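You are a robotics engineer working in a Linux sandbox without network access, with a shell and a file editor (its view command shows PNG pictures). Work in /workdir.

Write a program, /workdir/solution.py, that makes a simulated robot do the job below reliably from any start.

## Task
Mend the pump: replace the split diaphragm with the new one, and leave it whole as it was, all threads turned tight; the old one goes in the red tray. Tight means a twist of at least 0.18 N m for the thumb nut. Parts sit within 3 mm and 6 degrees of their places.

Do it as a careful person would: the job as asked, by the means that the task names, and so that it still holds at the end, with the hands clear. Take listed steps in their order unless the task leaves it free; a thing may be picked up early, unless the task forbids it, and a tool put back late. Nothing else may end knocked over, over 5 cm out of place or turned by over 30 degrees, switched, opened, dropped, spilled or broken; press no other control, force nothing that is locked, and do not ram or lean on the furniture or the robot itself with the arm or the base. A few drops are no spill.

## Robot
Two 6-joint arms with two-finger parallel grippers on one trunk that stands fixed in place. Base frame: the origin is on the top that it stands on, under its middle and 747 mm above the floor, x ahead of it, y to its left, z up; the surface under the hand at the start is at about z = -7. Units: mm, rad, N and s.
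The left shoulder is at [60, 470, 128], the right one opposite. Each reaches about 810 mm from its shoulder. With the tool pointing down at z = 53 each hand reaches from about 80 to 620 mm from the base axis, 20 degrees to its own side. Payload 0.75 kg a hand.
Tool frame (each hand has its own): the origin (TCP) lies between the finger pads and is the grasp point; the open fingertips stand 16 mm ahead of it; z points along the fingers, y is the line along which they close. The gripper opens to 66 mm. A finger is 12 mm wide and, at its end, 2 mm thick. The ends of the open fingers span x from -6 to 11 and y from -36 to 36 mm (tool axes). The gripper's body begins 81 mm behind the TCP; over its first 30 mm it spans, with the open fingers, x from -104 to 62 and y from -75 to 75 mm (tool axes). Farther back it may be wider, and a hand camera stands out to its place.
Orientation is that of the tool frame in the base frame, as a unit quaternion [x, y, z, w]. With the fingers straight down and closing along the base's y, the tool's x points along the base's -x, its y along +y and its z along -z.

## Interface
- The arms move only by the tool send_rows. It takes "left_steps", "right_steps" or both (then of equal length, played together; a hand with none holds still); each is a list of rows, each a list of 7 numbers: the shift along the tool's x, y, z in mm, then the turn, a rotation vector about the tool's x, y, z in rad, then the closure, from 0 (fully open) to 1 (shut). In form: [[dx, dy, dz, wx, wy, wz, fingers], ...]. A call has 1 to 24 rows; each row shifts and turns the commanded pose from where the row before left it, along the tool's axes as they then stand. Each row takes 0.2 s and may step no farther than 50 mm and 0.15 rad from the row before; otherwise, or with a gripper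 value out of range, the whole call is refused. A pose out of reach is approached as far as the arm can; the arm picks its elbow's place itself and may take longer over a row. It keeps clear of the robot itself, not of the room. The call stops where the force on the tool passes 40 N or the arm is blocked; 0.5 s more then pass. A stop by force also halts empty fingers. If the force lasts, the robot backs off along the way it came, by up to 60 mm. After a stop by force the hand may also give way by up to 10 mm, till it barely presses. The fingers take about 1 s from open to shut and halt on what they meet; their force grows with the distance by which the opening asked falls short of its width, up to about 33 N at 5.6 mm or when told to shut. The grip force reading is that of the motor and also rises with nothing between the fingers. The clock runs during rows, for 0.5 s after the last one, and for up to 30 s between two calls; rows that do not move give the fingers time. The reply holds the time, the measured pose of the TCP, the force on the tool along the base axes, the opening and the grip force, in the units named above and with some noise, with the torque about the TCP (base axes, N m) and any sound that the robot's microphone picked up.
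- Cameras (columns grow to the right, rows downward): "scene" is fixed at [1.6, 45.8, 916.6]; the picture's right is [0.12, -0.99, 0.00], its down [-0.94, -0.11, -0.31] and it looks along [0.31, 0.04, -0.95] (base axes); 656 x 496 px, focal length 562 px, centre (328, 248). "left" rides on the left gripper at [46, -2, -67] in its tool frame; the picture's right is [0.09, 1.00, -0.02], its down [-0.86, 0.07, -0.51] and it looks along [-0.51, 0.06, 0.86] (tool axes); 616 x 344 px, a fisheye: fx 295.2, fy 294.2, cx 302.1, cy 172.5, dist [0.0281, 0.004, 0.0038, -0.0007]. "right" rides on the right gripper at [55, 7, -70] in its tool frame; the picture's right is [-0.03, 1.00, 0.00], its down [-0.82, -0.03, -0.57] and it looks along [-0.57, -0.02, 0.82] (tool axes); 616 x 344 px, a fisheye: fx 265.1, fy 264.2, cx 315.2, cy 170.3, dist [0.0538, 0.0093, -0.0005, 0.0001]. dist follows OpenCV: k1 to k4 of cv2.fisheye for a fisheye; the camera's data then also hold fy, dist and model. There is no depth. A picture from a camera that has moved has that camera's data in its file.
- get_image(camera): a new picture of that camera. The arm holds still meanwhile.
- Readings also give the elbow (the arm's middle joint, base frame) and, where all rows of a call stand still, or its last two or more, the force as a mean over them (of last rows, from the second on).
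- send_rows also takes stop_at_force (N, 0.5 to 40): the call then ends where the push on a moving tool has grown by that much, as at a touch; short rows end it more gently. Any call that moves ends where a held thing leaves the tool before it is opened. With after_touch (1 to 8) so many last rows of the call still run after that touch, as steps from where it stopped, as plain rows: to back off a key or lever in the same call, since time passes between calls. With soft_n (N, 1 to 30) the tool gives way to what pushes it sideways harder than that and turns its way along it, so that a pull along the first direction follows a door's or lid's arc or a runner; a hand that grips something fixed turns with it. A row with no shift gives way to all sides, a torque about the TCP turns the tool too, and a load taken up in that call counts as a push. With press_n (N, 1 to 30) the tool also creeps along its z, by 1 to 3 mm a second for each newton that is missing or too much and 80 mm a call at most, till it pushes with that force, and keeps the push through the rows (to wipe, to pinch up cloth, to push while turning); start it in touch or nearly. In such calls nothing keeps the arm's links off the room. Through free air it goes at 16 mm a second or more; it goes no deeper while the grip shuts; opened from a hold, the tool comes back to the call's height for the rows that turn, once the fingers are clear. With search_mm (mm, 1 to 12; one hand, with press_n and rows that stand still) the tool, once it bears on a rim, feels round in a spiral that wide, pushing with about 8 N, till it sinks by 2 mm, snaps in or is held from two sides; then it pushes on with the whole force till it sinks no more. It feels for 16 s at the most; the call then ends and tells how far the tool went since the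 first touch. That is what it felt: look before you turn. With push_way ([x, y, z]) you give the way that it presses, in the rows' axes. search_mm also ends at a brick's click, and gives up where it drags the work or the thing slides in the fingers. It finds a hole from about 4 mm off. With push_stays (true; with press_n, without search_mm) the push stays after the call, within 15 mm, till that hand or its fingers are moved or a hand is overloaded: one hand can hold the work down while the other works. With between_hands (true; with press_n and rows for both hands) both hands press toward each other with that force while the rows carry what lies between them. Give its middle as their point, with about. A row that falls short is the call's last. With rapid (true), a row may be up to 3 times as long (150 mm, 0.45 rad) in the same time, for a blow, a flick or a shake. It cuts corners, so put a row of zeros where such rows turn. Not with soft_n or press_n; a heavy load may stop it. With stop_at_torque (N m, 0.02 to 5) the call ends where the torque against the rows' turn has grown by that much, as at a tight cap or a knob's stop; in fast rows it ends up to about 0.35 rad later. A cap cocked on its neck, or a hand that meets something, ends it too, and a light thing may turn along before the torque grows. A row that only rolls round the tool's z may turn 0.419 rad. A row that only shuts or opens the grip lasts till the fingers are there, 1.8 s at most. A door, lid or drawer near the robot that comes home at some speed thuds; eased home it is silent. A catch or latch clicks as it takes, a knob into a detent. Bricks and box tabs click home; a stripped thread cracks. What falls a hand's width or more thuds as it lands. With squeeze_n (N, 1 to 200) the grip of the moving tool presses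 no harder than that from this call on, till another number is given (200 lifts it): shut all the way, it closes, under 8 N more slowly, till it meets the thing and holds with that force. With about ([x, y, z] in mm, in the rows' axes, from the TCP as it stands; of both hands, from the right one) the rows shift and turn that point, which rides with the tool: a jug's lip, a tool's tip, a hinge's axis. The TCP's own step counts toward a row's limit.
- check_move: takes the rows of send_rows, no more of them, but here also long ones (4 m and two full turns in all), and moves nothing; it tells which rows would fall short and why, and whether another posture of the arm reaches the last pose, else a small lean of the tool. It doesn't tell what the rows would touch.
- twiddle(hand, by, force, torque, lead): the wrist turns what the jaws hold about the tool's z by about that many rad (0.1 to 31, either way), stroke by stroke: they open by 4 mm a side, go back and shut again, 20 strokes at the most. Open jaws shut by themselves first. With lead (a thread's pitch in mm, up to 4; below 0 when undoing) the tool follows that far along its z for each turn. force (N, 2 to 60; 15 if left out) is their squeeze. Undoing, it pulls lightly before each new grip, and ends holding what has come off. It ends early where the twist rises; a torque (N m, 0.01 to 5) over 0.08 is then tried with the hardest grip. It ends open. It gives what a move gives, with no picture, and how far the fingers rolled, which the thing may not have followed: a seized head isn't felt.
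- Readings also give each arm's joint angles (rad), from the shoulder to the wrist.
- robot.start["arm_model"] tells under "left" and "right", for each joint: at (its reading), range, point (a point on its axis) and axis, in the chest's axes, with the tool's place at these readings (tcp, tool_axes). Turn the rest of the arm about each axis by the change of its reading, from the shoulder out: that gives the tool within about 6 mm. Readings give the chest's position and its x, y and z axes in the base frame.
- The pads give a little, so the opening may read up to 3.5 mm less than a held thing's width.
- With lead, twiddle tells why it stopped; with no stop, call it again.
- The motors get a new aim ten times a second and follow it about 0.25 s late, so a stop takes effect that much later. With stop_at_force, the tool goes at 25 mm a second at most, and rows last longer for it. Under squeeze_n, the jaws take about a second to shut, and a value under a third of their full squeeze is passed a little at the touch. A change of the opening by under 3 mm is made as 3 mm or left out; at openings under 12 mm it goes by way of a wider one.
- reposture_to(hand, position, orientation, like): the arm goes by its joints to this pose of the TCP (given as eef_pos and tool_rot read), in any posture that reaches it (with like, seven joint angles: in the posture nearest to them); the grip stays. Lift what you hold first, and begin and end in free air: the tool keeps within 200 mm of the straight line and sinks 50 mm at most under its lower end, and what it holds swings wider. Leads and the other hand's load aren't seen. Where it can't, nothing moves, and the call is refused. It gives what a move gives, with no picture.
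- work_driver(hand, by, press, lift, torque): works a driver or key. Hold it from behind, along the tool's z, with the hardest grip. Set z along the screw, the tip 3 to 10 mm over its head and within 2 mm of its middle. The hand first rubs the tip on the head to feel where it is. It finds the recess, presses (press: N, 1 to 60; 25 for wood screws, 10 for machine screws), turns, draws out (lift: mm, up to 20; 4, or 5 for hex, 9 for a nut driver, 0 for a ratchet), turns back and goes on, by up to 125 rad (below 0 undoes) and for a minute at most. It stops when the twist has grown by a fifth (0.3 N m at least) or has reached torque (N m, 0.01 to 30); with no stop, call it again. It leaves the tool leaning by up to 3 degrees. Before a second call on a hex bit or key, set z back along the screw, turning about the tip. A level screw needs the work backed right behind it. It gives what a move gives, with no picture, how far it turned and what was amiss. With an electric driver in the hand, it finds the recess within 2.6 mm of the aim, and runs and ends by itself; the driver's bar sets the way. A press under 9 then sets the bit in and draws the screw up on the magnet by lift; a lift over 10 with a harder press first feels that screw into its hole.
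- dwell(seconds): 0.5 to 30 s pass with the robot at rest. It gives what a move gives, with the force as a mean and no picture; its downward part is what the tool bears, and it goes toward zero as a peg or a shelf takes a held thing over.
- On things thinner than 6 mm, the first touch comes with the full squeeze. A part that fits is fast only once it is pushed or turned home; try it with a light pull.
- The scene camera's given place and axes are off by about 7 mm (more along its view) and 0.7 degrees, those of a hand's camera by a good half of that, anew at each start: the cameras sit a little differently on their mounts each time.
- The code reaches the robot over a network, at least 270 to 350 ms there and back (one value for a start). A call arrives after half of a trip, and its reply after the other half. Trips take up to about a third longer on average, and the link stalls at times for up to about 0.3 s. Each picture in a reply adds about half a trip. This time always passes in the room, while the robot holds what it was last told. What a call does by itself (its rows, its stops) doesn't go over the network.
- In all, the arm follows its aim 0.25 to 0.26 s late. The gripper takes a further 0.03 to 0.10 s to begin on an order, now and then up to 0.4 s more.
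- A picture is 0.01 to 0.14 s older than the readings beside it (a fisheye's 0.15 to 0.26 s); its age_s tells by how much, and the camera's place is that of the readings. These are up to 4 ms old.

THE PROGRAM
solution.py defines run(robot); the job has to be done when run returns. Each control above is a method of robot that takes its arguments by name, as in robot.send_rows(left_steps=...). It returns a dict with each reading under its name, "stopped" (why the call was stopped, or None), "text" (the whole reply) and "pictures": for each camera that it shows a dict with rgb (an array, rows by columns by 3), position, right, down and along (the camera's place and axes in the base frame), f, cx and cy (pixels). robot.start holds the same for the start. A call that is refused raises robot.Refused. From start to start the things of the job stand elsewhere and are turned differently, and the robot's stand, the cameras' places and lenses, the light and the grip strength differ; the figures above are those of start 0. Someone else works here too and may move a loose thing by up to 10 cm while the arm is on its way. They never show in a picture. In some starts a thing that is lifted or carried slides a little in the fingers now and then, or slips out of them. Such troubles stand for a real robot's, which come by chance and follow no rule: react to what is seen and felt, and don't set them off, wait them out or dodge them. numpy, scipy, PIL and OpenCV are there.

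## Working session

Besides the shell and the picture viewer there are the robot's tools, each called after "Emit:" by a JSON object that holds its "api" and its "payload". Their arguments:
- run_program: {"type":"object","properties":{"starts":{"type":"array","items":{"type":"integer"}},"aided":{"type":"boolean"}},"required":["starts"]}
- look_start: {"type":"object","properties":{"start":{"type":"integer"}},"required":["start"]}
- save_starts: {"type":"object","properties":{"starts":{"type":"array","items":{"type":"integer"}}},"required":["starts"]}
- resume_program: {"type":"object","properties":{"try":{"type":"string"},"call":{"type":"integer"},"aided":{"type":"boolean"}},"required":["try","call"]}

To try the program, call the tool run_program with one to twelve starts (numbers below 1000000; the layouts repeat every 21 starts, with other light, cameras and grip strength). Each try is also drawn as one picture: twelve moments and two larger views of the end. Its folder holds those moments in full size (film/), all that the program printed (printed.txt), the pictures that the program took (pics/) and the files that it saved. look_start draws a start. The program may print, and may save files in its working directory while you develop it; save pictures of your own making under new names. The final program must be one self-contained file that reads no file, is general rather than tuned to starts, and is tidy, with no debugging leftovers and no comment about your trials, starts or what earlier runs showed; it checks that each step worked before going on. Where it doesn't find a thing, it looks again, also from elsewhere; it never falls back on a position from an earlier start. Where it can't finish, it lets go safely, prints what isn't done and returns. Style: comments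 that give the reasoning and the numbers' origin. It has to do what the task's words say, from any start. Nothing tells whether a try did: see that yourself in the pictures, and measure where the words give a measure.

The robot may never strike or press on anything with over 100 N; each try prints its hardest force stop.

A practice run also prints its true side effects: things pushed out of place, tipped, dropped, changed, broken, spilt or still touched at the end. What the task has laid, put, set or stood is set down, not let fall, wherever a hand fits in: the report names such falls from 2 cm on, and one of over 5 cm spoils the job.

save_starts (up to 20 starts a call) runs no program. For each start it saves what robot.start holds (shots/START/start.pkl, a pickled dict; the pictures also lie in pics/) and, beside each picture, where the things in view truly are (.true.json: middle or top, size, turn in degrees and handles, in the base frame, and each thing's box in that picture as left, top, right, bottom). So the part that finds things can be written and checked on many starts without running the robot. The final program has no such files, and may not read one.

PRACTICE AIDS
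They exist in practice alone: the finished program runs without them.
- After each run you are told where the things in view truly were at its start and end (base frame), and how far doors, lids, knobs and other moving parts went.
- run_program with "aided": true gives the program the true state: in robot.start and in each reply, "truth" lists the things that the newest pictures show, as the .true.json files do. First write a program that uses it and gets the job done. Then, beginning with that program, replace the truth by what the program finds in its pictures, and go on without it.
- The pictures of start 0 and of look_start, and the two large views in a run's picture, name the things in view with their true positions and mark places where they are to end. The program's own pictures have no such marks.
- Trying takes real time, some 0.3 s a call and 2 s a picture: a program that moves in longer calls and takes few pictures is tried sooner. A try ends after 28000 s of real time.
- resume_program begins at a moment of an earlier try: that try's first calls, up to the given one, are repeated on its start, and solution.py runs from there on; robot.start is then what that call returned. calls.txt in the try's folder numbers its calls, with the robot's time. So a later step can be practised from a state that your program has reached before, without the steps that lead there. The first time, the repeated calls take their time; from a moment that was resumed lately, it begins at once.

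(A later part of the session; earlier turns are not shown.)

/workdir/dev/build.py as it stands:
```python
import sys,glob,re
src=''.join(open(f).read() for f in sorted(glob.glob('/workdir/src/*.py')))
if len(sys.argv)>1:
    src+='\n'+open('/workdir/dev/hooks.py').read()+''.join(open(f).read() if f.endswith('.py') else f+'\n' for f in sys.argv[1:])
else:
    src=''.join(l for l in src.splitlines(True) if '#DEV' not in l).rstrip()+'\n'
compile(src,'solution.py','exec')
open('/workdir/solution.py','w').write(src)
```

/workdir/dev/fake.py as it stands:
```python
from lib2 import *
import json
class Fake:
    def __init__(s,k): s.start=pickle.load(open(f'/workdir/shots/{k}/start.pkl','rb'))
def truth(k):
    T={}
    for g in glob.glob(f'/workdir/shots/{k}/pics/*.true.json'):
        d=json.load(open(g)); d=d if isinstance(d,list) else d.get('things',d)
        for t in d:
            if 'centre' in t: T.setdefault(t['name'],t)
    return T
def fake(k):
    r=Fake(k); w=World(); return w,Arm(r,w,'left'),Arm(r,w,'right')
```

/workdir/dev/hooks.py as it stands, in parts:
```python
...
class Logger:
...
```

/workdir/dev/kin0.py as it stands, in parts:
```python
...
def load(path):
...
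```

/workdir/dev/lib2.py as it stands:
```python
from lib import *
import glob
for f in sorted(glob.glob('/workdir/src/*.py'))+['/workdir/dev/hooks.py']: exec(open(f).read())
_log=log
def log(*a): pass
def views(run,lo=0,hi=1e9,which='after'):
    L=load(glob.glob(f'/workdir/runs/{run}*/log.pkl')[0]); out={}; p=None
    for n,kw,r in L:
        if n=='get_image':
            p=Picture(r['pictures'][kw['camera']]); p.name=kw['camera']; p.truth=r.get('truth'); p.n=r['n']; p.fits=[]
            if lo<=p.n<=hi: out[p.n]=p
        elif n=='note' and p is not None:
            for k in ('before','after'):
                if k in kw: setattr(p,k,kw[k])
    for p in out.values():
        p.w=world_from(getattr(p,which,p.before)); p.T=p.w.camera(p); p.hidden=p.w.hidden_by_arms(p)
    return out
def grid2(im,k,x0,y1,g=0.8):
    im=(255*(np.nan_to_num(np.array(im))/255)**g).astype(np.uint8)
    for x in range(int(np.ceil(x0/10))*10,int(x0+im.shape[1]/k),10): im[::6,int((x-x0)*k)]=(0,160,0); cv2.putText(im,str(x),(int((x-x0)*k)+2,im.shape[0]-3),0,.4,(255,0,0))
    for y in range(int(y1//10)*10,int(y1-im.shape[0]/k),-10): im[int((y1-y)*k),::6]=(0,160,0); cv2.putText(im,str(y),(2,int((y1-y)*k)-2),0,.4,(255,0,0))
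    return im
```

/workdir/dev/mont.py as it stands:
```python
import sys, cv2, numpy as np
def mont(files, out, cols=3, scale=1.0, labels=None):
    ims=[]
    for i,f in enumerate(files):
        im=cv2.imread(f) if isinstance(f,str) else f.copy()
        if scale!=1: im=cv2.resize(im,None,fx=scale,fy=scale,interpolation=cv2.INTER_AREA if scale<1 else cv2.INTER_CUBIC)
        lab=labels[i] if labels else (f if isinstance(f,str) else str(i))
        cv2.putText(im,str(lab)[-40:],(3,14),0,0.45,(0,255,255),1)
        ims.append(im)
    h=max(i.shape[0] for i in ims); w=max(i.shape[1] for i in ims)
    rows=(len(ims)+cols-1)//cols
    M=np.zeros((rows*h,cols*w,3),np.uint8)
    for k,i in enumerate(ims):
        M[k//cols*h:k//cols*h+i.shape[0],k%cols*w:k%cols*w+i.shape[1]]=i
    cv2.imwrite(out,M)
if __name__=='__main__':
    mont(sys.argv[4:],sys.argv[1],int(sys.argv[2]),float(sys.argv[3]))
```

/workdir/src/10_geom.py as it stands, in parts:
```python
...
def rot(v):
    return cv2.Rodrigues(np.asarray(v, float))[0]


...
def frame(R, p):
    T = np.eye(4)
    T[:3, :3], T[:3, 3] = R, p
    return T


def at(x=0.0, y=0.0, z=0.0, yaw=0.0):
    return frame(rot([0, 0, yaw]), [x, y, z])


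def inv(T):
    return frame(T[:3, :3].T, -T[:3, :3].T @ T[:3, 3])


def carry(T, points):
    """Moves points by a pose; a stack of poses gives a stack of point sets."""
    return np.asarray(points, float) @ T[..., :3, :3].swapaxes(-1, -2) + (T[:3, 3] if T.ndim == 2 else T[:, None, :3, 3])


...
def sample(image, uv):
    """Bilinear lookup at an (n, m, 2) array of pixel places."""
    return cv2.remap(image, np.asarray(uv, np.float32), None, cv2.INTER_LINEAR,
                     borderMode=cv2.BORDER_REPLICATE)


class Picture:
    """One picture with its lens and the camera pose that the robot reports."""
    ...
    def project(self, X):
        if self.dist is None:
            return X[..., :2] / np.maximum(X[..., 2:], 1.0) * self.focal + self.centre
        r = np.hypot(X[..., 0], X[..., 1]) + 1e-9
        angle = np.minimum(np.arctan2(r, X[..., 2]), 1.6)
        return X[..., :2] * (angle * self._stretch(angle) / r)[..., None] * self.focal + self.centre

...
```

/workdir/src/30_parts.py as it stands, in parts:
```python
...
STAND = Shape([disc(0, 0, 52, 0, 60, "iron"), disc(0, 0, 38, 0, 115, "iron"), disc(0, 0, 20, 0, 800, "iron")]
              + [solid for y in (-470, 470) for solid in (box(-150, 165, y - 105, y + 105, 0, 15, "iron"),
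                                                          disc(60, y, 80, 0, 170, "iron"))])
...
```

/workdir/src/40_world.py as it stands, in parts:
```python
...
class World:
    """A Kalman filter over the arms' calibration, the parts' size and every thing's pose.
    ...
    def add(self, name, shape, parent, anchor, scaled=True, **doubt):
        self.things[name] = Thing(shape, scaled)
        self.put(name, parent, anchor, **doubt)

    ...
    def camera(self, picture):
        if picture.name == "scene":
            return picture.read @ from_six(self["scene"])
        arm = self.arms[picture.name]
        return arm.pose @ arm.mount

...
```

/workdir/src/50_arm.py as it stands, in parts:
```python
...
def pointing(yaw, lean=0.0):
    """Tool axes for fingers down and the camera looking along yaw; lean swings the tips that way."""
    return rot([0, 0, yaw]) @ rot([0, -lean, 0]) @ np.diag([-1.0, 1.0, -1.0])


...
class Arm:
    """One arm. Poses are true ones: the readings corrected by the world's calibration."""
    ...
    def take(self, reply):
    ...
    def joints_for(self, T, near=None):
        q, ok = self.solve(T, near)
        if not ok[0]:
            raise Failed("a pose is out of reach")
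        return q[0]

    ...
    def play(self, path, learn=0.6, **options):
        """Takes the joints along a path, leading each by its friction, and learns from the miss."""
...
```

Emit:
{"api": "run_program", "payload": {"starts": [0,1,2,3,4,5,6,7,8,9,10,11], "aided": true}}

```text
start 0: the program ran to its end; ended at 10 s after 3 calls; force stops 0; side effects: none; picture: runs/031_start0/film.png
truly, at the start (base frame, mm): air pump middle [225.0, 37.0, 27.0], turned -74.0 degrees; pump cover middle [226.0, 32.0, 27.0], turned -74.0 degrees; new diaphragm middle [301.0, 301.0, 4.0], turned 143.0 degrees; thumb nut middle [208.0, 93.0, 57.0], turned -32.0 degrees; thumb nut middle [244.0, -30.0, 58.0], turned -79.0 degrees; scrap top [379.0, -33.0, -3.0], turned 60.0 degrees; red tray middle [379.0, -33.0, 3.0], turned 60.0 degrees; air pump leaflet middle [590.0, 83.0, 126.0], turned -101.0 degrees; spares board middle [410.0, 329.0, -3.0], turned -56.0 degrees; teal t-shirt middle [294.0, -407.0, 28.0], its own corners (two of the hem, then the upper outer ends) [[305.0, -472.0, -6.0], [270.0, -411.0, -6.0], [329.0, -307.0, -6.0], [338.0, -393.0, -6.0]], the middle of its top edge [319.0, -397.0, 70.0], 17% lying open
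truly, at the end (base frame, mm): air pump middle [225.0, 37.0, 27.0], turned -74.0 degrees; pump cover middle [226.0, 32.0, 27.0], turned -74.0 degrees; new diaphragm middle [301.0, 301.0, 4.0], turned 143.0 degrees; thumb nut middle [208.0, 93.0, 57.0], turned -32.0 degrees; thumb nut middle [244.0, -30.0, 58.0], turned -79.0 degrees; scrap top [379.0, -33.0, -3.0], turned 60.0 degrees; teal t-shirt middle [294.0, -407.0, 28.0], its own corners (two of the hem, then the upper outer ends) [[305.0, -472.0, -6.0], [270.0, -411.0, -6.0], [329.0, -307.0, -6.0], [338.0, -393.0, -6.0]], the middle of its top edge [319.0, -397.0, 70.0], 17% lying open; orange towel middle [527.0, 546.0, 14.0], its own corners [[439.0, 575.0, -6.0], [459.0, 478.0, -6.0], [515.0, 425.0, -4.0], [634.0, 597.0, -6.0]], 23% lying open; spares board middle [410.0, 329.0, -3.0], turned -56.0 degrees; temple leaflet middle [153.0, -945.0, 126.0], turned -103.0 degrees

start 1: the program crashed; ended at 3 s after 1 calls; force stops 0; side effects: none; picture: runs/031_start1/film.png
truly, at the start (base frame, mm): air pump middle [193.0, 204.0, 32.0], turned -52.0 degrees; pump cover middle [197.0, 199.0, 33.0], turned -52.0 degrees; new diaphragm middle [204.0, 479.0, 8.0], turned 135.0 degrees; thumb nut middle [156.0, 252.0, 63.0], turned 58.0 degrees; thumb nut middle [238.0, 146.0, 65.0], turned 143.0 degrees; scrap top [213.0, -28.0, 1.0], turned 173.0 degrees; red tray middle [213.0, -28.0, 7.0], turned 173.0 degrees; air pump leaflet middle [472.0, 240.0, 130.0], turned -103.0 degrees; spares board middle [309.0, 401.0, 1.0], turned -122.0 degrees; teal t-shirt middle [290.0, -323.0, 32.0], its own corners (two of the hem, then the upper outer ends) [[311.0, -385.0, -2.0], [267.0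, -331.0, -2.0], [307.0, -219.0, -2.0], [331.0, -301.0, -2.0]], the middle of its top edge [313.0, -309.0, 74.0], 17% lying open
truly, at the end (base frame, mm): air pump middle [193.0, 204.0, 32.0], turned -52.0 degrees; pump cover middle [197.0, 199.0, 33.0], turned -52.0 degrees; new diaphragm middle [204.0, 479.0, 8.0], turned 135.0 degrees; thumb nut middle [156.0, 252.0, 63.0], turned 58.0 degrees; thumb nut middle [238.0, 146.0, 65.0], turned 143.0 degrees; scrap top [213.0, -28.0, 1.0], turned 173.0 degrees; red tray middle [213.0, -28.0, 7.0], turned 173.0 degrees; orange towel middle [356.0, 655.0, 18.0], its own corners [[264.0, 670.0, -2.0], [300.0, 577.0, -2.0], [365.0, 535.0, 0.0], [452.0, 724.0, -2.0]], 23% lying open; spares board middle [309.0, 401.0, 1.0], turned -122.0 degrees; air pump leaflet middle [472.0, 240.0, 130.0], turned -103.0 degrees; teal t-shirt middle [290.0, -323.0, 32.0], its own corners (two of the hem, then the upper outer ends) [[311.0, -385.0, -2.0], [267.0, -331.0, -2.0], [307.0, -219.0, -2.0], [331.0, -301.0, -2.0]], the middle of its top edge [313.0, -309.0, 74.0], 17% lying open
Traceback (most recent call last):
  File "solution.py", line 1021, in run
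    a.move(frame(pointing(0),[min(p[0],290),p[1],z]),frame(pointing(0),[290,sg*470,z]),frame(pointing(sg*.5),[250,sg*580,240]),step=40)
    ~~~~~~^^^^^^^^^^^^^^^^^^^^^^^^^^^^^^^^^^^^^^^^^^^^^^^^^^^^^^^^^^^^^^^^^^^^^^^^^^^^^^^^^^^^^^^^^^^^^^^^^^^^^^^^^^^^^^^^^^^^^^^^^^^^^
  File "solution.py", line 902, in move
    path += self.path(T, step, start)
            ~~~~~~~~~^^^^^^^^^^^^^^^^
  File "solution.py", line 890, in path
    goal = self.joints_for(T)
  File "solution.py", line 795, in joints_for
    raise Failed("a pose is out of reach")
<run_path>.Failed: a pose is out of reach

start 2: the program ran to its end; ended at 9 s after 3 calls; force stops 0; side effects: none; picture: runs/031_start2/film.png
truly, at the start (base frame, mm): 
truly, at the end (base frame, mm):

start 3: the program ran to its end; ended at 9 s after 3 calls; force stops 0; side effects: none; picture: runs/031_start3/film.png
truly, at the start (base frame, mm): air pump middle [290.0, 70.0, 28.0], turned -164.0 degrees; pump cover middle [284.0, 69.0, 28.0], turned -164.0 degrees; new diaphragm middle [310.0, 224.0, 5.0], turned 176.0 degrees; thumb nut middle [346.0, 86.0, 58.0], turned -70.0 degrees; thumb nut middle [223.0, 51.0, 58.0], turned 131.0 degrees; scrap top [299.0, -142.0, -2.0], turned -5.0 degrees; air pump leaflet middle [522.0, -106.0, 127.0], turned -105.0 degrees; red tray middle [299.0, -142.0, 4.0], turned -5.0 degrees; spares board middle [503.0, 204.0, -2.0], turned 46.0 degrees; orange towel middle [509.0, 469.0, 15.0], its own corners [[420.0, 495.0, -5.0], [443.0, 399.0, -5.0], [501.0, 348.0, -3.0], [614.0, 523.0, -5.0]], 23% lying open
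truly, at the end (base frame, mm): air pump middle [290.0, 70.0, 28.0], turned -164.0 degrees; pump cover middle [284.0, 69.0, 28.0], turned -164.0 degrees; new diaphragm middle [310.0, 224.0, 5.0], turned 176.0 degrees; thumb nut middle [346.0, 86.0, 58.0], turned -70.0 degrees; thumb nut middle [223.0, 51.0, 58.0], turned 131.0 degrees; scrap top [299.0, -142.0, -2.0], turned -5.0 degrees; teal t-shirt middle [308.0, -492.0, 29.0], its own corners (two of the hem, then the upper outer ends) [[321.0, -555.0, -5.0], [284.0, -497.0, -5.0], [340.0, -390.0, -5.0], [352.0, -476.0, -5.0]], the middle of its top edge [333.0, -480.0, 71.0], 17% lying open; orange towel middle [509.0, 469.0, 15.0], its own corners [[420.0, 495.0, -5.0], [443.0, 399.0, -5.0], [501.0, 348.0, -3.0], [614.0, 523.0, -5.0]], 23% lying open

start 4: the program ran to its end; ended at 10 s after 3 calls; force stops 0; side effects: none; picture: runs/031_start4/film.png
truly, at the start (base frame, mm): air pump middle [333.0, 75.0, 33.0], turned -81.0 degrees; pump cover middle [334.0, 68.0, 34.0], turned -81.0 degrees; new diaphragm middle [366.0, 321.0, 14.0], turned 157.0 degrees; thumb nut middle [323.0, 139.0, 67.0], turned 104.0 degrees; thumb nut middle [345.0, -3.0, 69.0], turned -66.0 degrees; scrap top [386.0, -107.0, -1.0], turned -65.0 degrees; red tray middle [386.0, -107.0, 6.0], turned -65.0 degrees; air pump leaflet middle [522.0, 223.0, 128.0], turned -81.0 degrees; spares board middle [309.0, 310.0, 0.0], turned -64.0 degrees; teal t-shirt middle [446.0, -388.0, 31.0], its own corners (two of the hem, then the upper outer ends) [[482.0, -443.0, -3.0], [426.0, -402.0, -3.0], [437.0, -282.0, -3.0], [480.0, -357.0, -3.0]], the middle of its top edge [464.0, -369.0, 72.0], 17% lying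 open
truly, at the end (base frame, mm): air pump middle [333.0, 75.0, 33.0], turned -81.0 degrees; pump cover middle [334.0, 68.0, 34.0], turned -81.0 degrees; new diaphragm middle [366.0, 321.0, 14.0], turned 157.0 degrees; thumb nut middle [323.0, 139.0, 67.0], turned 104.0 degrees; thumb nut middle [345.0, -3.0, 69.0], turned -66.0 degrees; scrap top [386.0, -107.0, -1.0], turned -65.0 degrees; orange towel middle [270.0, 577.0, 17.0], its own corners [[177.0, 568.0, -3.0], [235.0, 487.0, -4.0], [308.0, 462.0, -2.0], [346.0, 667.0, -4.0]], 23% lying open; teal t-shirt middle [446.0, -388.0, 31.0], its own corners (two of the hem, then the upper outer ends) [[482.0, -443.0, -3.0], [426.0, -402.0, -3.0], [437.0, -282.0, -3.0], [480.0, -357.0, -3.0]], the middle of its top edge [464.0, -369.0, 72.0], 17% lying open; spares board middle [309.0, 310.0, 0.0], turned -64.0 degrees

start 5: the program ran to its end; ended at 10 s after 3 calls; force stops 0; side effects: none; picture: runs/031_start5/film.png
truly, at the start (base frame, mm): air pump middle [341.0, 102.0, 32.0], turned -87.0 degrees; pump cover middle [341.0, 96.0, 32.0], turned -87.0 degrees; new diaphragm middle [243.0, 258.0, 18.0], turned -120.0 degrees; thumb nut middle [338.0, 159.0, 62.0], turned 1.0 degrees; thumb nut middle [345.0, 33.0, 61.0], turned -87.0 degrees; scrap top [310.0, -89.0, 2.0], turned -39.0 degrees; red tray middle [310.0, -89.0, 9.0], turned -39.0 degrees; air pump leaflet middle [547.0, 4.0, 131.0], turned -69.0 degrees; spares board middle [225.0, 289.0, 3.0], turned -95.0 degrees; teal t-shirt middle [487.0, -431.0, 33.0], its own corners (two of the hem, then the upper outer ends) [[523.0, -485.0, 0.0], [467.0, -445.0, 0.0], [477.0, -325.0, 0.0], [521.0, -400.0, -1.0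]], the middle of its top edge [505.0, -412.0, 75.0], 17% lying open; orange towel middle [306.0, 533.0, 19.0], its own corners [[213.0, 524.0, -1.0], [271.0, 443.0, -1.0], [344.0, 418.0, 1.0], [382.0, 623.0, -1.0]], 23% lying open
truly, at the end (base frame, mm): air pump middle [341.0, 102.0, 32.0], turned -87.0 degrees; pump cover middle [341.0, 96.0, 32.0], turned -87.0 degrees; new diaphragm middle [243.0, 258.0, 18.0], turned -120.0 degrees; thumb nut middle [338.0, 159.0, 62.0], turned 1.0 degrees; thumb nut middle [345.0, 33.0, 61.0], turned -87.0 degrees; scrap top [310.0, -89.0, 2.0], turned -39.0 degrees; orange towel middle [306.0, 533.0, 19.0], its own corners [[213.0, 524.0, -1.0], [271.0, 443.0, -1.0], [344.0, 418.0, 1.0], [382.0, 623.0, -1.0]], 23% lying open; teal t-shirt middle [487.0, -431.0, 33.0], its own corners (two of the hem, then the upper outer ends) [[523.0, -485.0, 0.0], [467.0, -445.0, 0.0], [477.0, -325.0, 0.0], [521.0, -400.0, -1.0]], the middle of its top edge [505.0, -412.0, 75.0], 17% lying open; spares board middle [225.0, 289.0, 3.0], turned -95.0 degrees

start 6: the program ran to its end; ended at 9 s after 3 calls; force stops 0; side effects: none; picture: runs/031_start6/film.png
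truly, at the start (base frame, mm): 
truly, at the end (base frame, mm):

start 7: the program ran to its end; ended at 10 s after 3 calls; force stops 0; side effects: none; picture: runs/031_start7/film.png
truly, at the start (base frame, mm): air pump middle [265.0, 68.0, 27.0], turned -103.0 degrees; pump cover middle [263.0, 62.0, 27.0], turned -103.0 degrees; new diaphragm middle [302.0, 238.0, 4.0], turned -36.0 degrees; thumb nut middle [278.0, 125.0, 57.0], turned -103.0 degrees; thumb nut middle [249.0, 0.0, 58.0], turned -40.0 degrees; scrap top [281.0, -104.0, -3.0], turned -86.0 degrees; air pump leaflet middle [467.0, -25.0, 126.0], turned -96.0 degrees; red tray middle [281.0, -104.0, 3.0], turned -86.0 degrees; spares board middle [204.0, 292.0, -3.0], turned -75.0 degrees; orange towel middle [306.0, 538.0, 14.0], its own corners [[213.0, 548.0, -6.0], [254.0, 458.0, -6.0], [321.0, 418.0, -4.0], [399.0, 612.0, -6.0]], 23% lying open; teal t-shirt middle [288.0, -443.0, 28.0], its own corners (two of the hem, then the upper outer ends) [[312.0, -503.0, -6.0], [266.0, -452.0, -6.0], [300.0, -337.0, -6.0], [328.0, -419.0, -6.0]], the middle of its top edge [310.0, -427.0, 70.0], 17% lying open
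truly, at the end (base frame, mm): air pump middle [265.0, 68.0, 27.0], turned -103.0 degrees; pump cover middle [263.0, 62.0, 27.0], turned -103.0 degrees; new diaphragm middle [302.0, 238.0, 4.0], turned -36.0 degrees; thumb nut middle [278.0, 125.0, 57.0], turned -103.0 degrees; thumb nut middle [249.0, 0.0, 58.0], turned -40.0 degrees; scrap top [281.0, -104.0, -3.0], turned -86.0 degrees; orange towel middle [306.0, 538.0, 14.0], its own corners [[213.0, 548.0, -6.0], [254.0, 458.0, -6.0], [321.0, 418.0, -4.0], [399.0, 612.0, -6.0]], 23% lying open; teal t-shirt middle [288.0, -443.0, 28.0], its own corners (two of the hem, then the upper outer ends) [[312.0, -503.0, -6.0], [266.0, -452.0, -6.0], [300.0, -337.0, -6.0], [328.0, -419.0, -6.0]], the middle of its top edge [310.0, -427.0, 70.0], 17% lying open; spares board middle [204.0, 292.0, -3.0], turned -75.0 degrees; temple leaflet middle [268.0, -999.0, 126.0], turned -91.0 degrees

start 8: the program ran to its end; ended at 7 s after 3 calls; force stops 0; side effects: none; picture: runs/031_start8/film.png
truly, at the start (base frame, mm): air pump middle [332.0, 339.0, 25.0], turned -95.0 degrees; pump cover middle [331.0, 333.0, 26.0], turned -95.0 degrees; new diaphragm middle [185.0, 330.0, 11.0], turned -173.0 degrees; thumb nut middle [337.0, 397.0, 55.0], turned -95.0 degrees; thumb nut middle [326.0, 270.0, 56.0], turned -163.0 degrees; scrap top [229.0, 9.0, -4.0], turned 56.0 degrees; teal t-shirt middle [251.0, -331.0, 27.0], its own corners (two of the hem, then the upper outer ends) [[273.0, -392.0, -7.0], [228.0, -339.0, -7.0], [268.0, -226.0, -7.0], [292.0, -309.0, -7.0]], the middle of its top edge [274.0, -316.0, 69.0], 17% lying open; spares board middle [211.0, 354.0, -4.0], turned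 -90.0 degrees; air pump leaflet middle [467.0, 138.0, 125.0], turned -96.0 degrees; orange towel middle [313.0, 648.0, 13.0], its own corners [[220.0, 662.0, -7.0], [257.0, 570.0, -7.0], [322.0, 527.0, -5.0], [409.0, 717.0, -7.0]], 23% lying open; sponge filter leaflet middle [411.0, -897.0, 125.0], turned -93.0 degrees
truly, at the end (base frame, mm): air pump middle [332.0, 339.0, 25.0], turned -95.0 degrees; pump cover middle [331.0, 333.0, 26.0], turned -95.0 degrees; new diaphragm middle [185.0, 330.0, 11.0], turned -173.0 degrees; thumb nut middle [337.0, 397.0, 55.0], turned -95.0 degrees; thumb nut middle [326.0, 270.0, 56.0], turned -163.0 degrees; scrap top [229.0, 9.0, -4.0], turned 56.0 degrees; orange towel middle [313.0, 648.0, 13.0], its own corners [[220.0, 662.0, -7.0], [257.0, 570.0, -7.0], [322.0, 527.0, -5.0], [409.0, 717.0, -7.0]], 23% lying open; teal t-shirt middle [251.0, -331.0, 27.0], its own corners (two of the hem, then the upper outer ends) [[273.0, -392.0, -7.0], [228.0, -339.0, -7.0], [268.0, -226.0, -7.0], [292.0, -309.0, -7.0]], the middle of its top edge [274.0, -316.0, 69.0], 17% lying open; spares board middle [211.0, 354.0, -4.0], turned -90.0 degrees; temple leaflet middle [206.0, -886.0, 125.0], turned -93.0 degrees; sponge filter leaflet middle [411.0, -897.0, 125.0], turned -93.0 degrees

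start 9: the program ran to its end; ended at 10 s after 3 calls; force stops 0; side effects: none; picture: runs/031_start9/film.png
truly, at the start (base frame, mm): air pump middle [159.0, 75.0, 36.0], turned -80.0 degrees; pump cover middle [160.0, 69.0, 36.0], turned -80.0 degrees; new diaphragm middle [195.0, 264.0, 18.0], turned 99.0 degrees; thumb nut middle [147.0, 140.0, 69.0], turned -80.0 degrees; thumb nut middle [172.0, -2.0, 70.0], turned -153.0 degrees; scrap top [257.0, -109.0, 1.0], turned 35.0 degrees; air pump leaflet middle [468.0, 150.0, 130.0], turned -78.0 degrees; red tray middle [257.0, -109.0, 8.0], turned 35.0 degrees; spares board middle [210.0, 258.0, 2.0], turned -104.0 degrees; orange towel middle [297.0, 515.0, 19.0], its own corners [[204.0, 517.0, -2.0], [252.0, 430.0, -2.0], [322.0, 397.0, 0.0], [383.0, 597.0, -2.0]], 23% lying open; teal t-shirt middle [368.0, -463.0, 32.0], its own corners (two of the hem, then the upper outer ends) [[397.0, -521.0, -1.0], [346.0, -474.0, -1.0], [370.0, -357.0, -1.0], [405.0, -436.0, -2.0]], the middle of its top edge [388.0, -446.0, 74.0], 17% lying open
truly, at the end (base frame, mm): air pump middle [159.0, 75.0, 36.0], turned -80.0 degrees; pump cover middle [160.0, 69.0, 36.0], turned -80.0 degrees; new diaphragm middle [195.0, 264.0, 18.0], turned 99.0 degrees; thumb nut middle [147.0, 140.0, 69.0], turned -80.0 degrees; thumb nut middle [172.0, -2.0, 70.0], turned -153.0 degrees; scrap top [257.0, -109.0, 1.0], turned 35.0 degrees; orange towel middle [297.0, 515.0, 19.0], its own corners [[204.0, 517.0, -2.0], [252.0, 430.0, -2.0], [322.0, 397.0, 0.0], [383.0, 597.0, -2.0]], 23% lying open; teal t-shirt middle [368.0, -463.0, 32.0], its own corners (two of the hem, then the upper outer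 ends) [[397.0, -521.0, -1.0], [346.0, -474.0, -1.0], [370.0, -357.0, -1.0], [405.0, -436.0, -2.0]], the middle of its top edge [388.0, -446.0, 74.0], 17% lying open; spares board middle [210.0, 258.0, 2.0], turned -104.0 degrees

start 10: the program ran to its end; ended at 9 s after 3 calls; force stops 0; side effects: none; picture: runs/031_start10/film.png
truly, at the start (base frame, mm): 
truly, at the end (base frame, mm): air pump middle [239.0, 131.0, 29.0], turned -95.0 degrees; pump cover middle [238.0, 125.0, 29.0], turned -95.0 degrees; new diaphragm middle [366.0, 330.0, 6.0], turned 29.0 degrees; thumb nut middle [244.0, 189.0, 59.0], turned -95.0 degrees; thumb nut middle [232.0, 62.0, 59.0], turned -95.0 degrees; scrap top [303.0, -105.0, -1.0], turned -119.0 degrees; teal t-shirt middle [320.0, -399.0, 30.0], its own corners (two of the hem, then the upper outer ends) [[334.0, -462.0, -4.0], [296.0, -404.0, -4.0], [349.0, -296.0, -4.0], [363.0, -381.0, -4.0]], the middle of its top edge [344.0, -387.0, 72.0], 17% lying open; orange towel middle [496.0, 566.0, 16.0], its own corners [[406.0, 591.0, -4.0], [432.0, 495.0, -4.0], [491.0, 445.0, -2.0], [600.0, 624.0, -4.0]], 23% lying open; temple leaflet middle [209.0, -944.0, 128.0], turned -100.0 degrees

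start 11: the program ran to its end; ended at 10 s after 3 calls; force stops 0; side effects: none; picture: runs/031_start11/film.png
truly, at the start (base frame, mm): 
truly, at the end (base frame, mm):
```

```bash
cd /workdir && cat > dev/e3.py <<'E'
def run(robot):
    global WORLD
    robot=Logger(robot); w=WORLD=World(); L=Arm(robot,w,'left'); R=Arm(robot,w,'right')
    for a,sg in ((L,1),(R,-1)):
        q=a.joints_for(frame(pointing(sg*.5),[250,sg*580,240])); mid=np.r_[a.q[0],q[1:]]
        a.play(list(np.linspace(a.q,mid,7)[1:])+list(np.linspace(mid,q,11)[1:]))
    robot.get_image(camera='scene')
E
python3 dev/build.py dev/e3.py; ls runs/031_start2 runs/031_start2/pics; python3 dev/mont.py view/a.jpg 3 0.8 runs/031_start{2,6,11,10,8,4}/pics/*scene.png
```

```text
runs/031_start2:
calls.txt
film
film.png
log.pkl
out.txt
ov
pics
printed.txt
solution.py

runs/031_start2/pics:
000_left.json
000_left.png
000_right.json
000_right.png
000_scene.json
000_scene.png
004_scene.json
004_scene.png
```

Emit:
{"api": "run_program", "payload": {"starts": [1,12,13,14,15,16,17,18,19], "aided": true}}

```text
start 1: the program ran to its end; ended at 13 s after 4 calls; force stops 0; side effects: none; picture: runs/032_start1/film.png
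truly, at the start (base frame, mm): air pump middle [193.0, 204.0, 32.0], turned -52.0 degrees; pump cover middle [197.0, 199.0, 33.0], turned -52.0 degrees; new diaphragm middle [204.0, 479.0, 8.0], turned 135.0 degrees; thumb nut middle [156.0, 252.0, 63.0], turned 58.0 degrees; thumb nut middle [238.0, 146.0, 65.0], turned 143.0 degrees; scrap top [213.0, -28.0, 1.0], turned 173.0 degrees; red tray middle [213.0, -28.0, 7.0], turned 173.0 degrees; air pump leaflet middle [472.0, 240.0, 130.0], turned -103.0 degrees; spares board middle [309.0, 401.0, 1.0], turned -122.0 degrees; teal t-shirt middle [290.0, -323.0, 32.0], its own corners (two of the hem, then the upper outer ends) [[311.0, -385.0, -2.0], [267.0, -331.0, -2.0], [307.0, -219.0, -2.0], [331.0, -301.0, -2.0]], the middle of its top edge [313.0, -309.0, 74.0], 17% lying open
truly, at the end (base frame, mm): air pump middle [193.0, 204.0, 32.0], turned -52.0 degrees; pump cover middle [197.0, 199.0, 33.0], turned -52.0 degrees; new diaphragm middle [204.0, 479.0, 8.0], turned 135.0 degrees; thumb nut middle [156.0, 252.0, 63.0], turned 58.0 degrees; thumb nut middle [238.0, 146.0, 65.0], turned 143.0 degrees; scrap top [213.0, -28.0, 1.0], turned 173.0 degrees; orange towel middle [356.0, 655.0, 18.0], its own corners [[264.0, 670.0, -2.0], [300.0, 577.0, -2.0], [365.0, 535.0, 0.0], [452.0, 724.0, -2.0]], 23% lying open; spares board middle [309.0, 401.0, 1.0], turned -122.0 degrees; teal t-shirt middle [290.0, -323.0, 32.0], its own corners (two of the hem, then the upper outer ends) [[311.0, -385.0, -2.0], [267.0, -331.0, -2.0], [307.0, -219.0, -2.0], [331.0, -301.0, -2.0]], the middle of its top edge [313.0, -309.0, 74.0], 17% lying open; temple leaflet middle [243.0, -878.0, 130.0], turned -93.0 degrees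; sponge filter leaflet middle [447.0, -890.0, 130.0], turned -93.0 degrees; air pump leaflet middle [472.0, 240.0, 130.0], turned -103.0 degrees

start 12: the program ran to its end; ended at 12 s after 3 calls; force stops 0; side effects: none; picture: runs/032_start12/film.png
truly, at the start (base frame, mm): air pump middle [269.0, 51.0, 38.0], turned -11.0 degrees; pump cover middle [275.0, 49.0, 38.0], turned -11.0 degrees; new diaphragm middle [265.0, 330.0, 20.0], turned -111.0 degrees; thumb nut middle [204.0, 63.0, 71.0], turned -11.0 degrees; thumb nut middle [346.0, 36.0, 72.0], turned -167.0 degrees; scrap top [237.0, -82.0, 4.0], turned -74.0 degrees; air pump leaflet middle [488.0, 203.0, 132.0], turned -94.0 degrees; red tray middle [237.0, -82.0, 11.0], turned -74.0 degrees; spares board middle [275.0, 359.0, 4.0], turned -115.0 degrees; teal t-shirt middle [324.0, -380.0, 35.0], its own corners (two of the hem, then the upper outer ends) [[346.0, -441.0, 1.0], [301.0, -389.0, 1.0], [340.0, -275.0, 1.0], [364.0, -358.0, 1.0]], the middle of its top edge [346.0, -366.0, 76.0], 17% lying open
truly, at the end (base frame, mm): air pump middle [269.0, 51.0, 38.0], turned -11.0 degrees; pump cover middle [275.0, 49.0, 38.0], turned -11.0 degrees; new diaphragm middle [265.0, 330.0, 20.0], turned -111.0 degrees; thumb nut middle [204.0, 63.0, 71.0], turned -11.0 degrees; thumb nut middle [346.0, 36.0, 72.0], turned -167.0 degrees; scrap top [237.0, -82.0, 4.0], turned -74.0 degrees; orange towel middle [375.0, 599.0, 21.0], its own corners [[283.0, 612.0, 1.0], [321.0, 521.0, 0.0], [386.0, 479.0, 2.0], [470.0, 669.0, 0.0]], 23% lying open; teal t-shirt middle [324.0, -380.0, 35.0], its own corners (two of the hem, then the upper outer ends) [[346.0,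 -441.0, 1.0], [301.0, -389.0, 1.0], [340.0, -275.0, 1.0], [364.0, -358.0, 1.0]], the middle of its top edge [346.0, -366.0, 76.0], 17% lying open; spares board middle [275.0, 359.0, 4.0], turned -115.0 degrees; temple leaflet middle [285.0, -935.0, 132.0], turned -92.0 degrees

start 13: the program ran to its end; ended at 13 s after 4 calls; force stops 0; side effects: none; picture: runs/032_start13/film.png
truly, at the start (base frame, mm): air pump middle [211.0, 103.0, 35.0], turned -76.0 degrees; pump cover middle [212.0, 98.0, 35.0], turned -76.0 degrees; new diaphragm middle [310.0, 295.0, 19.0], turned 6.0 degrees; thumb nut middle [196.0, 163.0, 67.0], turned 70.0 degrees; thumb nut middle [228.0, 33.0, 66.0], turned -76.0 degrees; scrap top [300.0, -113.0, 3.0], turned 20.0 degrees; air pump leaflet middle [517.0, -23.0, 132.0], turned -96.0 degrees; red tray middle [300.0, -113.0, 10.0], turned 20.0 degrees; spares board middle [304.0, 318.0, 4.0], turned -105.0 degrees; orange towel middle [403.0, 545.0, 20.0], its own corners [[311.0, 561.0, 0.0], [346.0, 468.0, 0.0], [410.0, 424.0, 2.0], [500.0, 613.0, 0.0]], 23% lying open; teal t-shirt middle [325.0, -433.0, 34.0], its own corners (two of the hem, then the upper outer ends) [[345.0, -494.0, 1.0], [301.0, -440.0, 1.0], [343.0, -328.0, 1.0], [365.0, -411.0, 0.0]], the middle of its top edge [347.0, -418.0, 76.0], 17% lying open
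truly, at the end (base frame, mm): air pump middle [211.0, 103.0, 35.0], turned -76.0 degrees; pump cover middle [212.0, 98.0, 35.0], turned -76.0 degrees; new diaphragm middle [310.0, 295.0, 19.0], turned 6.0 degrees; thumb nut middle [196.0, 163.0, 67.0], turned 70.0 degrees; thumb nut middle [228.0, 33.0, 66.0], turned -76.0 degrees; scrap top [300.0, -113.0, 3.0], turned 20.0 degrees; teal t-shirt middle [325.0, -433.0, 34.0], its own corners (two of the hem, then the upper outer ends) [[345.0, -494.0, 1.0], [301.0, -440.0, 1.0], [343.0, -328.0, 1.0], [365.0, -411.0, 0.0]], the middle of its top edge [347.0, -418.0, 76.0], 17% lying open; orange towel middle [403.0, 545.0, 20.0], its own corners [[311.0, 561.0, 0.0], [346.0, 468.0, 0.0], [410.0, 424.0, 2.0], [500.0, 613.0, 0.0]], 23% lying open; spares board middle [304.0, 318.0, 4.0], turned -105.0 degrees; temple leaflet middle [270.0, -986.0, 132.0], turned -94.0 degrees

start 14: the program ran to its end; ended at 9 s after 3 calls; force stops 0; side effects: none; picture: runs/032_start14/film.png
truly, at the start (base frame, mm): air pump middle [226.0, 153.0, 36.0], turned -14.0 degrees; pump cover middle [232.0, 151.0, 37.0], turned -14.0 degrees; new diaphragm middle [317.0, 283.0, 11.0], turned 115.0 degrees; thumb nut middle [165.0, 169.0, 70.0], turned 167.0 degrees; thumb nut middle [299.0, 134.0, 70.0], turned 175.0 degrees; scrap top [301.0, -56.0, 4.0], turned -102.0 degrees; teal t-shirt middle [316.0, -387.0, 35.0], its own corners (two of the hem, then the upper outer ends) [[339.0, -448.0, 1.0], [293.0, -396.0, 1.0], [329.0, -282.0, 1.0], [355.0, -364.0, 1.0]], the middle of its top edge [338.0, -372.0, 77.0], 17% lying open; air pump leaflet middle [491.0, 198.0, 133.0], turned -86.0 degrees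; spares board middle [198.0, 357.0, 4.0], turned -141.0 degrees; orange towel middle [343.0, 593.0, 21.0], its own corners [[250.0, 604.0, 1.0], [290.0, 513.0, 1.0], [357.0, 473.0, 3.0], [437.0, 666.0, 1.0]], 23% lying open
truly, at the end (base frame, mm): air pump middle [226.0, 153.0, 36.0], turned -14.0 degrees; pump cover middle [232.0, 151.0, 37.0], turned -14.0 degrees; new diaphragm middle [317.0, 283.0, 11.0], turned 115.0 degrees; thumb nut middle [165.0, 169.0, 70.0], turned 167.0 degrees; thumb nut middle [299.0, 134.0, 70.0], turned 175.0 degrees; scrap top [301.0, -56.0, 4.0], turned -102.0 degrees; orange towel middle [343.0, 593.0, 21.0], its own corners [[250.0, 604.0, 1.0], [290.0, 513.0, 1.0], [357.0, 473.0, 3.0], [437.0, 666.0, 1.0]], 23% lying open; teal t-shirt middle [316.0, -387.0, 35.0], its own corners (two of the hem, then the upper outer ends) [[339.0, -448.0, 1.0], [293.0, -396.0, 1.0], [329.0, -282.0, 1.0], [355.0, -364.0, 1.0]], the middle of its top edge [338.0, -372.0, 77.0], 17% lying open; spares board middle [198.0, 357.0, 4.0], turned -141.0 degrees; temple leaflet middle [290.0, -943.0, 133.0], turned -91.0 degrees

start 15: the program ran to its end; ended at 12 s after 4 calls; force stops 0; side effects: none; picture: runs/032_start15/film.png
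truly, at the start (base frame, mm): 
truly, at the end (base frame, mm):

start 16: the program ran to its end; ended at 15 s after 4 calls; force stops 0; side effects: none; picture: runs/032_start16/film.png
truly, at the start (base frame, mm): air pump middle [266.0, 65.0, 30.0], turned -95.0 degrees; pump cover middle [266.0, 59.0, 30.0], turned -95.0 degrees; new diaphragm middle [143.0, 303.0, 5.0], turned 42.0 degrees; thumb nut middle [272.0, 128.0, 62.0], turned -95.0 degrees; thumb nut middle [260.0, -11.0, 62.0], turned -95.0 degrees; scrap top [353.0, -90.0, -3.0], turned -84.0 degrees; red tray middle [353.0, -90.0, 3.0], turned -84.0 degrees; air pump leaflet middle [507.0, 96.0, 126.0], turned -88.0 degrees; spares board middle [248.0, 372.0, -3.0], turned -142.0 degrees; teal t-shirt middle [445.0, -371.0, 28.0], its own corners (two of the hem, then the upper outer ends) [[479.0, -426.0, -6.0], [424.0, -384.0, -6.0], [438.0, -265.0, -6.0], [479.0, -341.0, -6.0]], the middle of its top edge [463.0, -352.0, 70.0], 17% lying open
truly, at the end (base frame, mm): air pump middle [266.0, 65.0, 30.0], turned -95.0 degrees; pump cover middle [266.0, 59.0, 30.0], turned -95.0 degrees; new diaphragm middle [143.0, 303.0, 5.0], turned 42.0 degrees; thumb nut middle [272.0, 128.0, 62.0], turned -95.0 degrees; thumb nut middle [260.0, -11.0, 62.0], turned -95.0 degrees; scrap top [353.0, -90.0, -3.0], turned -84.0 degrees; orange towel middle [291.0, 598.0, 14.0], its own corners [[198.0, 591.0, -6.0], [254.0, 509.0, -6.0], [327.0, 482.0, -4.0], [370.0, 686.0, -6.0]], 23% lying open; spares board middle [248.0, 372.0, -3.0], turned -142.0 degrees; teal t-shirt middle [445.0, -371.0, 28.0], its own corners (two of the hem, then the upper outer ends) [[479.0, -426.0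, -6.0], [424.0, -384.0, -6.0], [438.0, -265.0, -6.0], [479.0, -341.0, -6.0]], the middle of its top edge [463.0, -352.0, 70.0], 17% lying open

start 17: the program ran to its end; ended at 11 s after 3 calls; force stops 0; side effects: none; picture: runs/032_start17/film.png
truly, at the start (base frame, mm): air pump middle [215.0, 65.0, 35.0], turned -72.0 degrees; pump cover middle [217.0, 59.0, 36.0], turned -72.0 degrees; new diaphragm middle [313.0, 370.0, 9.0], turned -102.0 degrees; thumb nut middle [195.0, 127.0, 68.0], turned -72.0 degrees; thumb nut middle [239.0, -8.0, 69.0], turned -131.0 degrees; scrap top [356.0, -136.0, 1.0], turned -80.0 degrees; red tray middle [356.0, -136.0, 8.0], turned -80.0 degrees; spares board middle [251.0, 265.0, 2.0], turned -19.0 degrees; air pump leaflet middle [548.0, 44.0, 130.0], turned -96.0 degrees; teal t-shirt middle [432.0, -432.0, 33.0], its own corners (two of the hem, then the upper outer ends) [[459.0, -491.0, -1.0], [410.0, -443.0, -1.0], [439.0, -326.0, -1.0], [470.0, -407.0, -1.0]], the middle of its top edge [453.0, -416.0, 74.0], 17% lying open
truly, at the end (base frame, mm): air pump middle [215.0, 65.0, 35.0], turned -72.0 degrees; pump cover middle [217.0, 59.0, 36.0], turned -72.0 degrees; new diaphragm middle [313.0, 370.0, 9.0], turned -102.0 degrees; thumb nut middle [195.0, 127.0, 68.0], turned -72.0 degrees; thumb nut middle [239.0, -8.0, 69.0], turned -131.0 degrees; scrap top [356.0, -136.0, 1.0], turned -80.0 degrees; orange towel middle [401.0, 548.0, 19.0], its own corners [[308.0, 553.0, -1.0], [353.0, 465.0, -2.0], [422.0, 429.0, 0.0], [491.0, 626.0, -2.0]], 23% lying open; teal t-shirt middle [432.0, -432.0, 33.0], its own corners (two of the hem, then the upper outer ends) [[459.0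, -491.0, -1.0], [410.0, -443.0, -1.0], [439.0, -326.0, -1.0], [470.0, -407.0, -1.0]], the middle of its top edge [453.0, -416.0, 74.0], 17% lying open; spares board middle [251.0, 265.0, 2.0], turned -19.0 degrees

start 18: the program ran to its end; ended at 12 s after 3 calls; force stops 0; side effects: none; picture: runs/032_start18/film.png
truly, at the start (base frame, mm): 
truly, at the end (base frame, mm):

start 19: the program ran to its end; ended at 9 s after 3 calls; force stops 0; side effects: none; picture: runs/032_start19/film.png
truly, at the start (base frame, mm): air pump middle [223.0, 130.0, 33.0], turned -80.0 degrees; pump cover middle [224.0, 124.0, 34.0], turned -80.0 degrees; new diaphragm middle [404.0, 409.0, 8.0], turned -175.0 degrees; thumb nut middle [212.0, 191.0, 65.0], turned -80.0 degrees; thumb nut middle [236.0, 57.0, 66.0], turned -25.0 degrees; scrap top [262.0, -49.0, 1.0], turned -93.0 degrees; teal t-shirt middle [292.0, -340.0, 32.0], its own corners (two of the hem, then the upper outer ends) [[310.0, -403.0, -2.0], [269.0, -347.0, -2.0], [315.0, -236.0, -1.0], [334.0, -320.0, -2.0]], the middle of its top edge [315.0, -327.0, 74.0], 17% lying open; spares board middle [241.0, 409.0, 1.0], turned 45.0 degrees; orange towel middle [409.0, 634.0, 18.0], its own corners [[317.0, 653.0, -2.0], [349.0, 559.0, -2.0], [411.0, 513.0, 0.0], [508.0, 697.0, -2.0]], 23% lying open; air pump leaflet middle [542.0, 182.0, 130.0], turned -98.0 degrees
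truly, at the end (base frame, mm): air pump middle [223.0, 130.0, 33.0], turned -80.0 degrees; pump cover middle [224.0, 124.0, 34.0], turned -80.0 degrees; new diaphragm middle [404.0, 409.0, 8.0], turned -175.0 degrees; thumb nut middle [212.0, 191.0, 65.0], turned -80.0 degrees; thumb nut middle [236.0, 57.0, 66.0], turned -25.0 degrees; scrap top [262.0, -49.0, 1.0], turned -93.0 degrees; orange towel middle [409.0, 634.0, 18.0], its own corners [[317.0, 653.0, -2.0], [349.0, 559.0, -2.0], [411.0, 513.0, 0.0], [508.0, 697.0, -2.0]], 23% lying open; spares board middle [241.0, 409.0, 1.0], turned 45.0 degrees; teal t-shirt middle [292.0, -340.0, 32.0], its own corners (two of the hem, then the upper outer ends) [[310.0, -403.0, -2.0], [269.0, -347.0, -2.0], [315.0, -236.0, -1.0], [334.0, -320.0, -2.0]], the middle of its top edge [315.0, -327.0, 74.0], 17% lying open; temple leaflet middle [216.0, -891.0, 130.0], turned -96.0 degrees; sponge filter leaflet middle [420.0, -914.0, 130.0], turned -96.0 degrees
```

View /workdir/view/a.jpg

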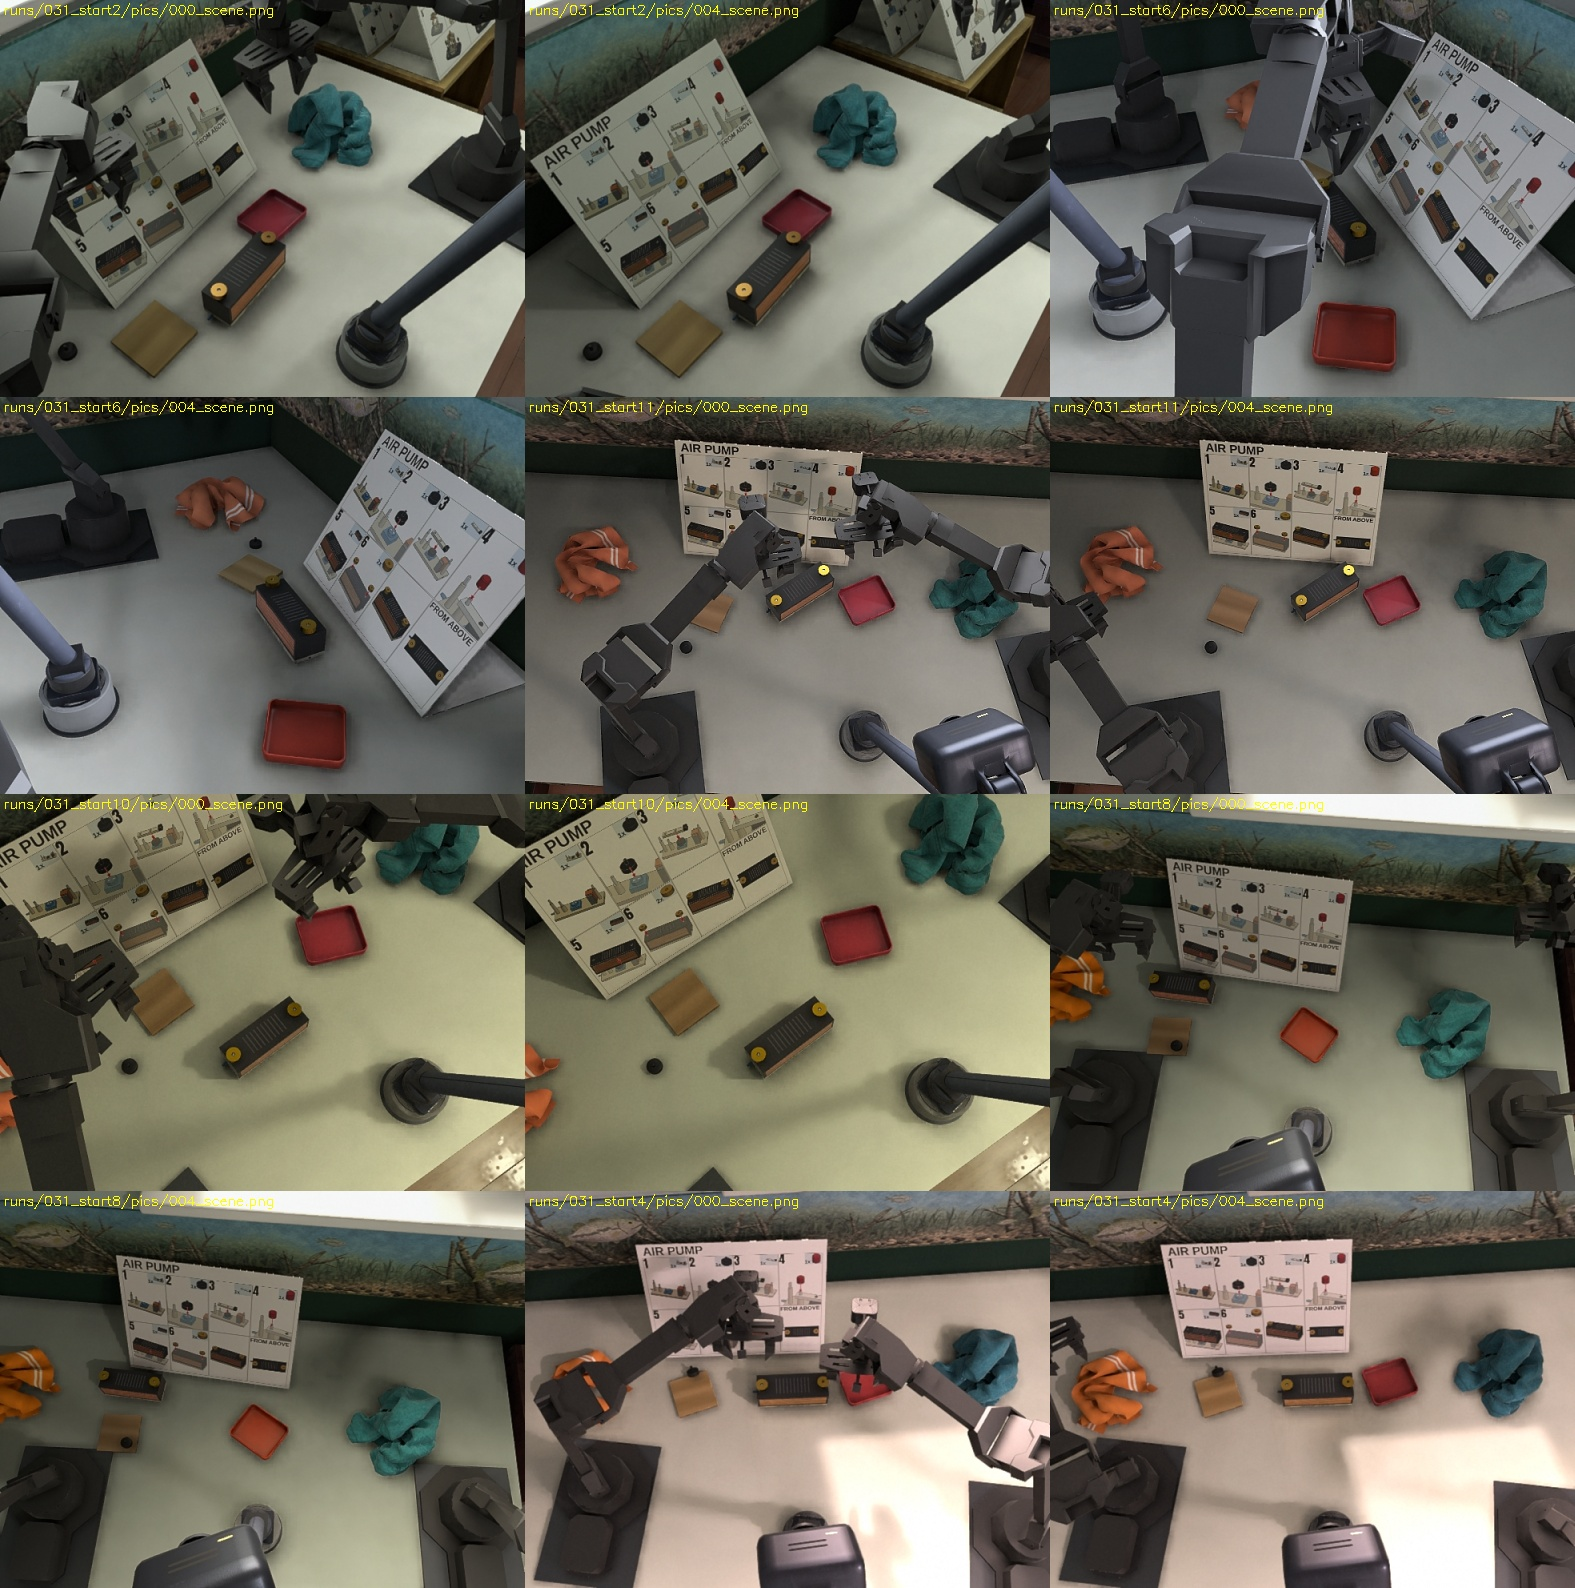

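```bash
cd /workdir && cat >> dev/fake.py <<'E'
def rested(k):
    d=sorted(glob.glob(f'/workdir/runs/03[12]_start{k}/log.pkl'))[-1]; L=load(d)
    r=Fake.__new__(Fake); r.start=L[0][2]; w=World(); A=Arm(r,w,'left'),Arm(r,w,'right')
    last=[x for n,kw,x in L if n=='send_rows'][-1]
    for a in A: a.take(last)
    p=Picture(L[-1][2]['pictures']['scene']); p.name='scene'; p.fits=[]; T={}
    for n,kw,x in L:
        for t in x.get('truth') or []:
            if 'centre' in t: T.setdefault(t['name'],t)
    w.add('stand',STAND,'table',np.eye(4),False)
    return w,*A,p,T
E
cat > dev/an19.py <<'E'
from fake import *
ims=[]
for k in (4,8,12,9,16,14):
    w,L,R,p,T=rested(k); t=T['air pump leaflet']; print(t)
    c=np.array(t['centre']); P=at(*c,np.radians(t['yaw']))@frame(rot([np.radians(62),0,0]),[0,0,0])
    u,v=np.meshgrid(np.arange(-230,230,.6),np.arange(170,-170,-.6))
    X=carry(inv(w.camera(p))@P,np.dstack([u,v,0*u]))
    ims.append(grid2(sample(p.rgb,p.project(X))[...,::-1].copy(),1/.6,-230,170,1) if k==4 else sample(p.rgb,p.project(X))[...,::-1].astype(np.uint8).copy())
mont(ims[:4],'/workdir/view/a.jpg',2,1)
E
cd dev && python3 an19.py | cut -c1-250 | head -2
```

```text
{'name': 'air pump leaflet', 'centre': [522.0, 223.0, 128.0], 'size': [420.0, 193.0, 265.0], 'yaw': -81.0, 'tilt': 0, 'foot_top_z': [-4.0, 261.0]}
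{'name': 'air pump leaflet', 'centre': [467.0, 138.0, 125.0], 'size': [420.0, 193.0, 265.0], 'yaw': -96.0, 'tilt': 0, 'foot_top_z': [-8.0, 257.0]}
```

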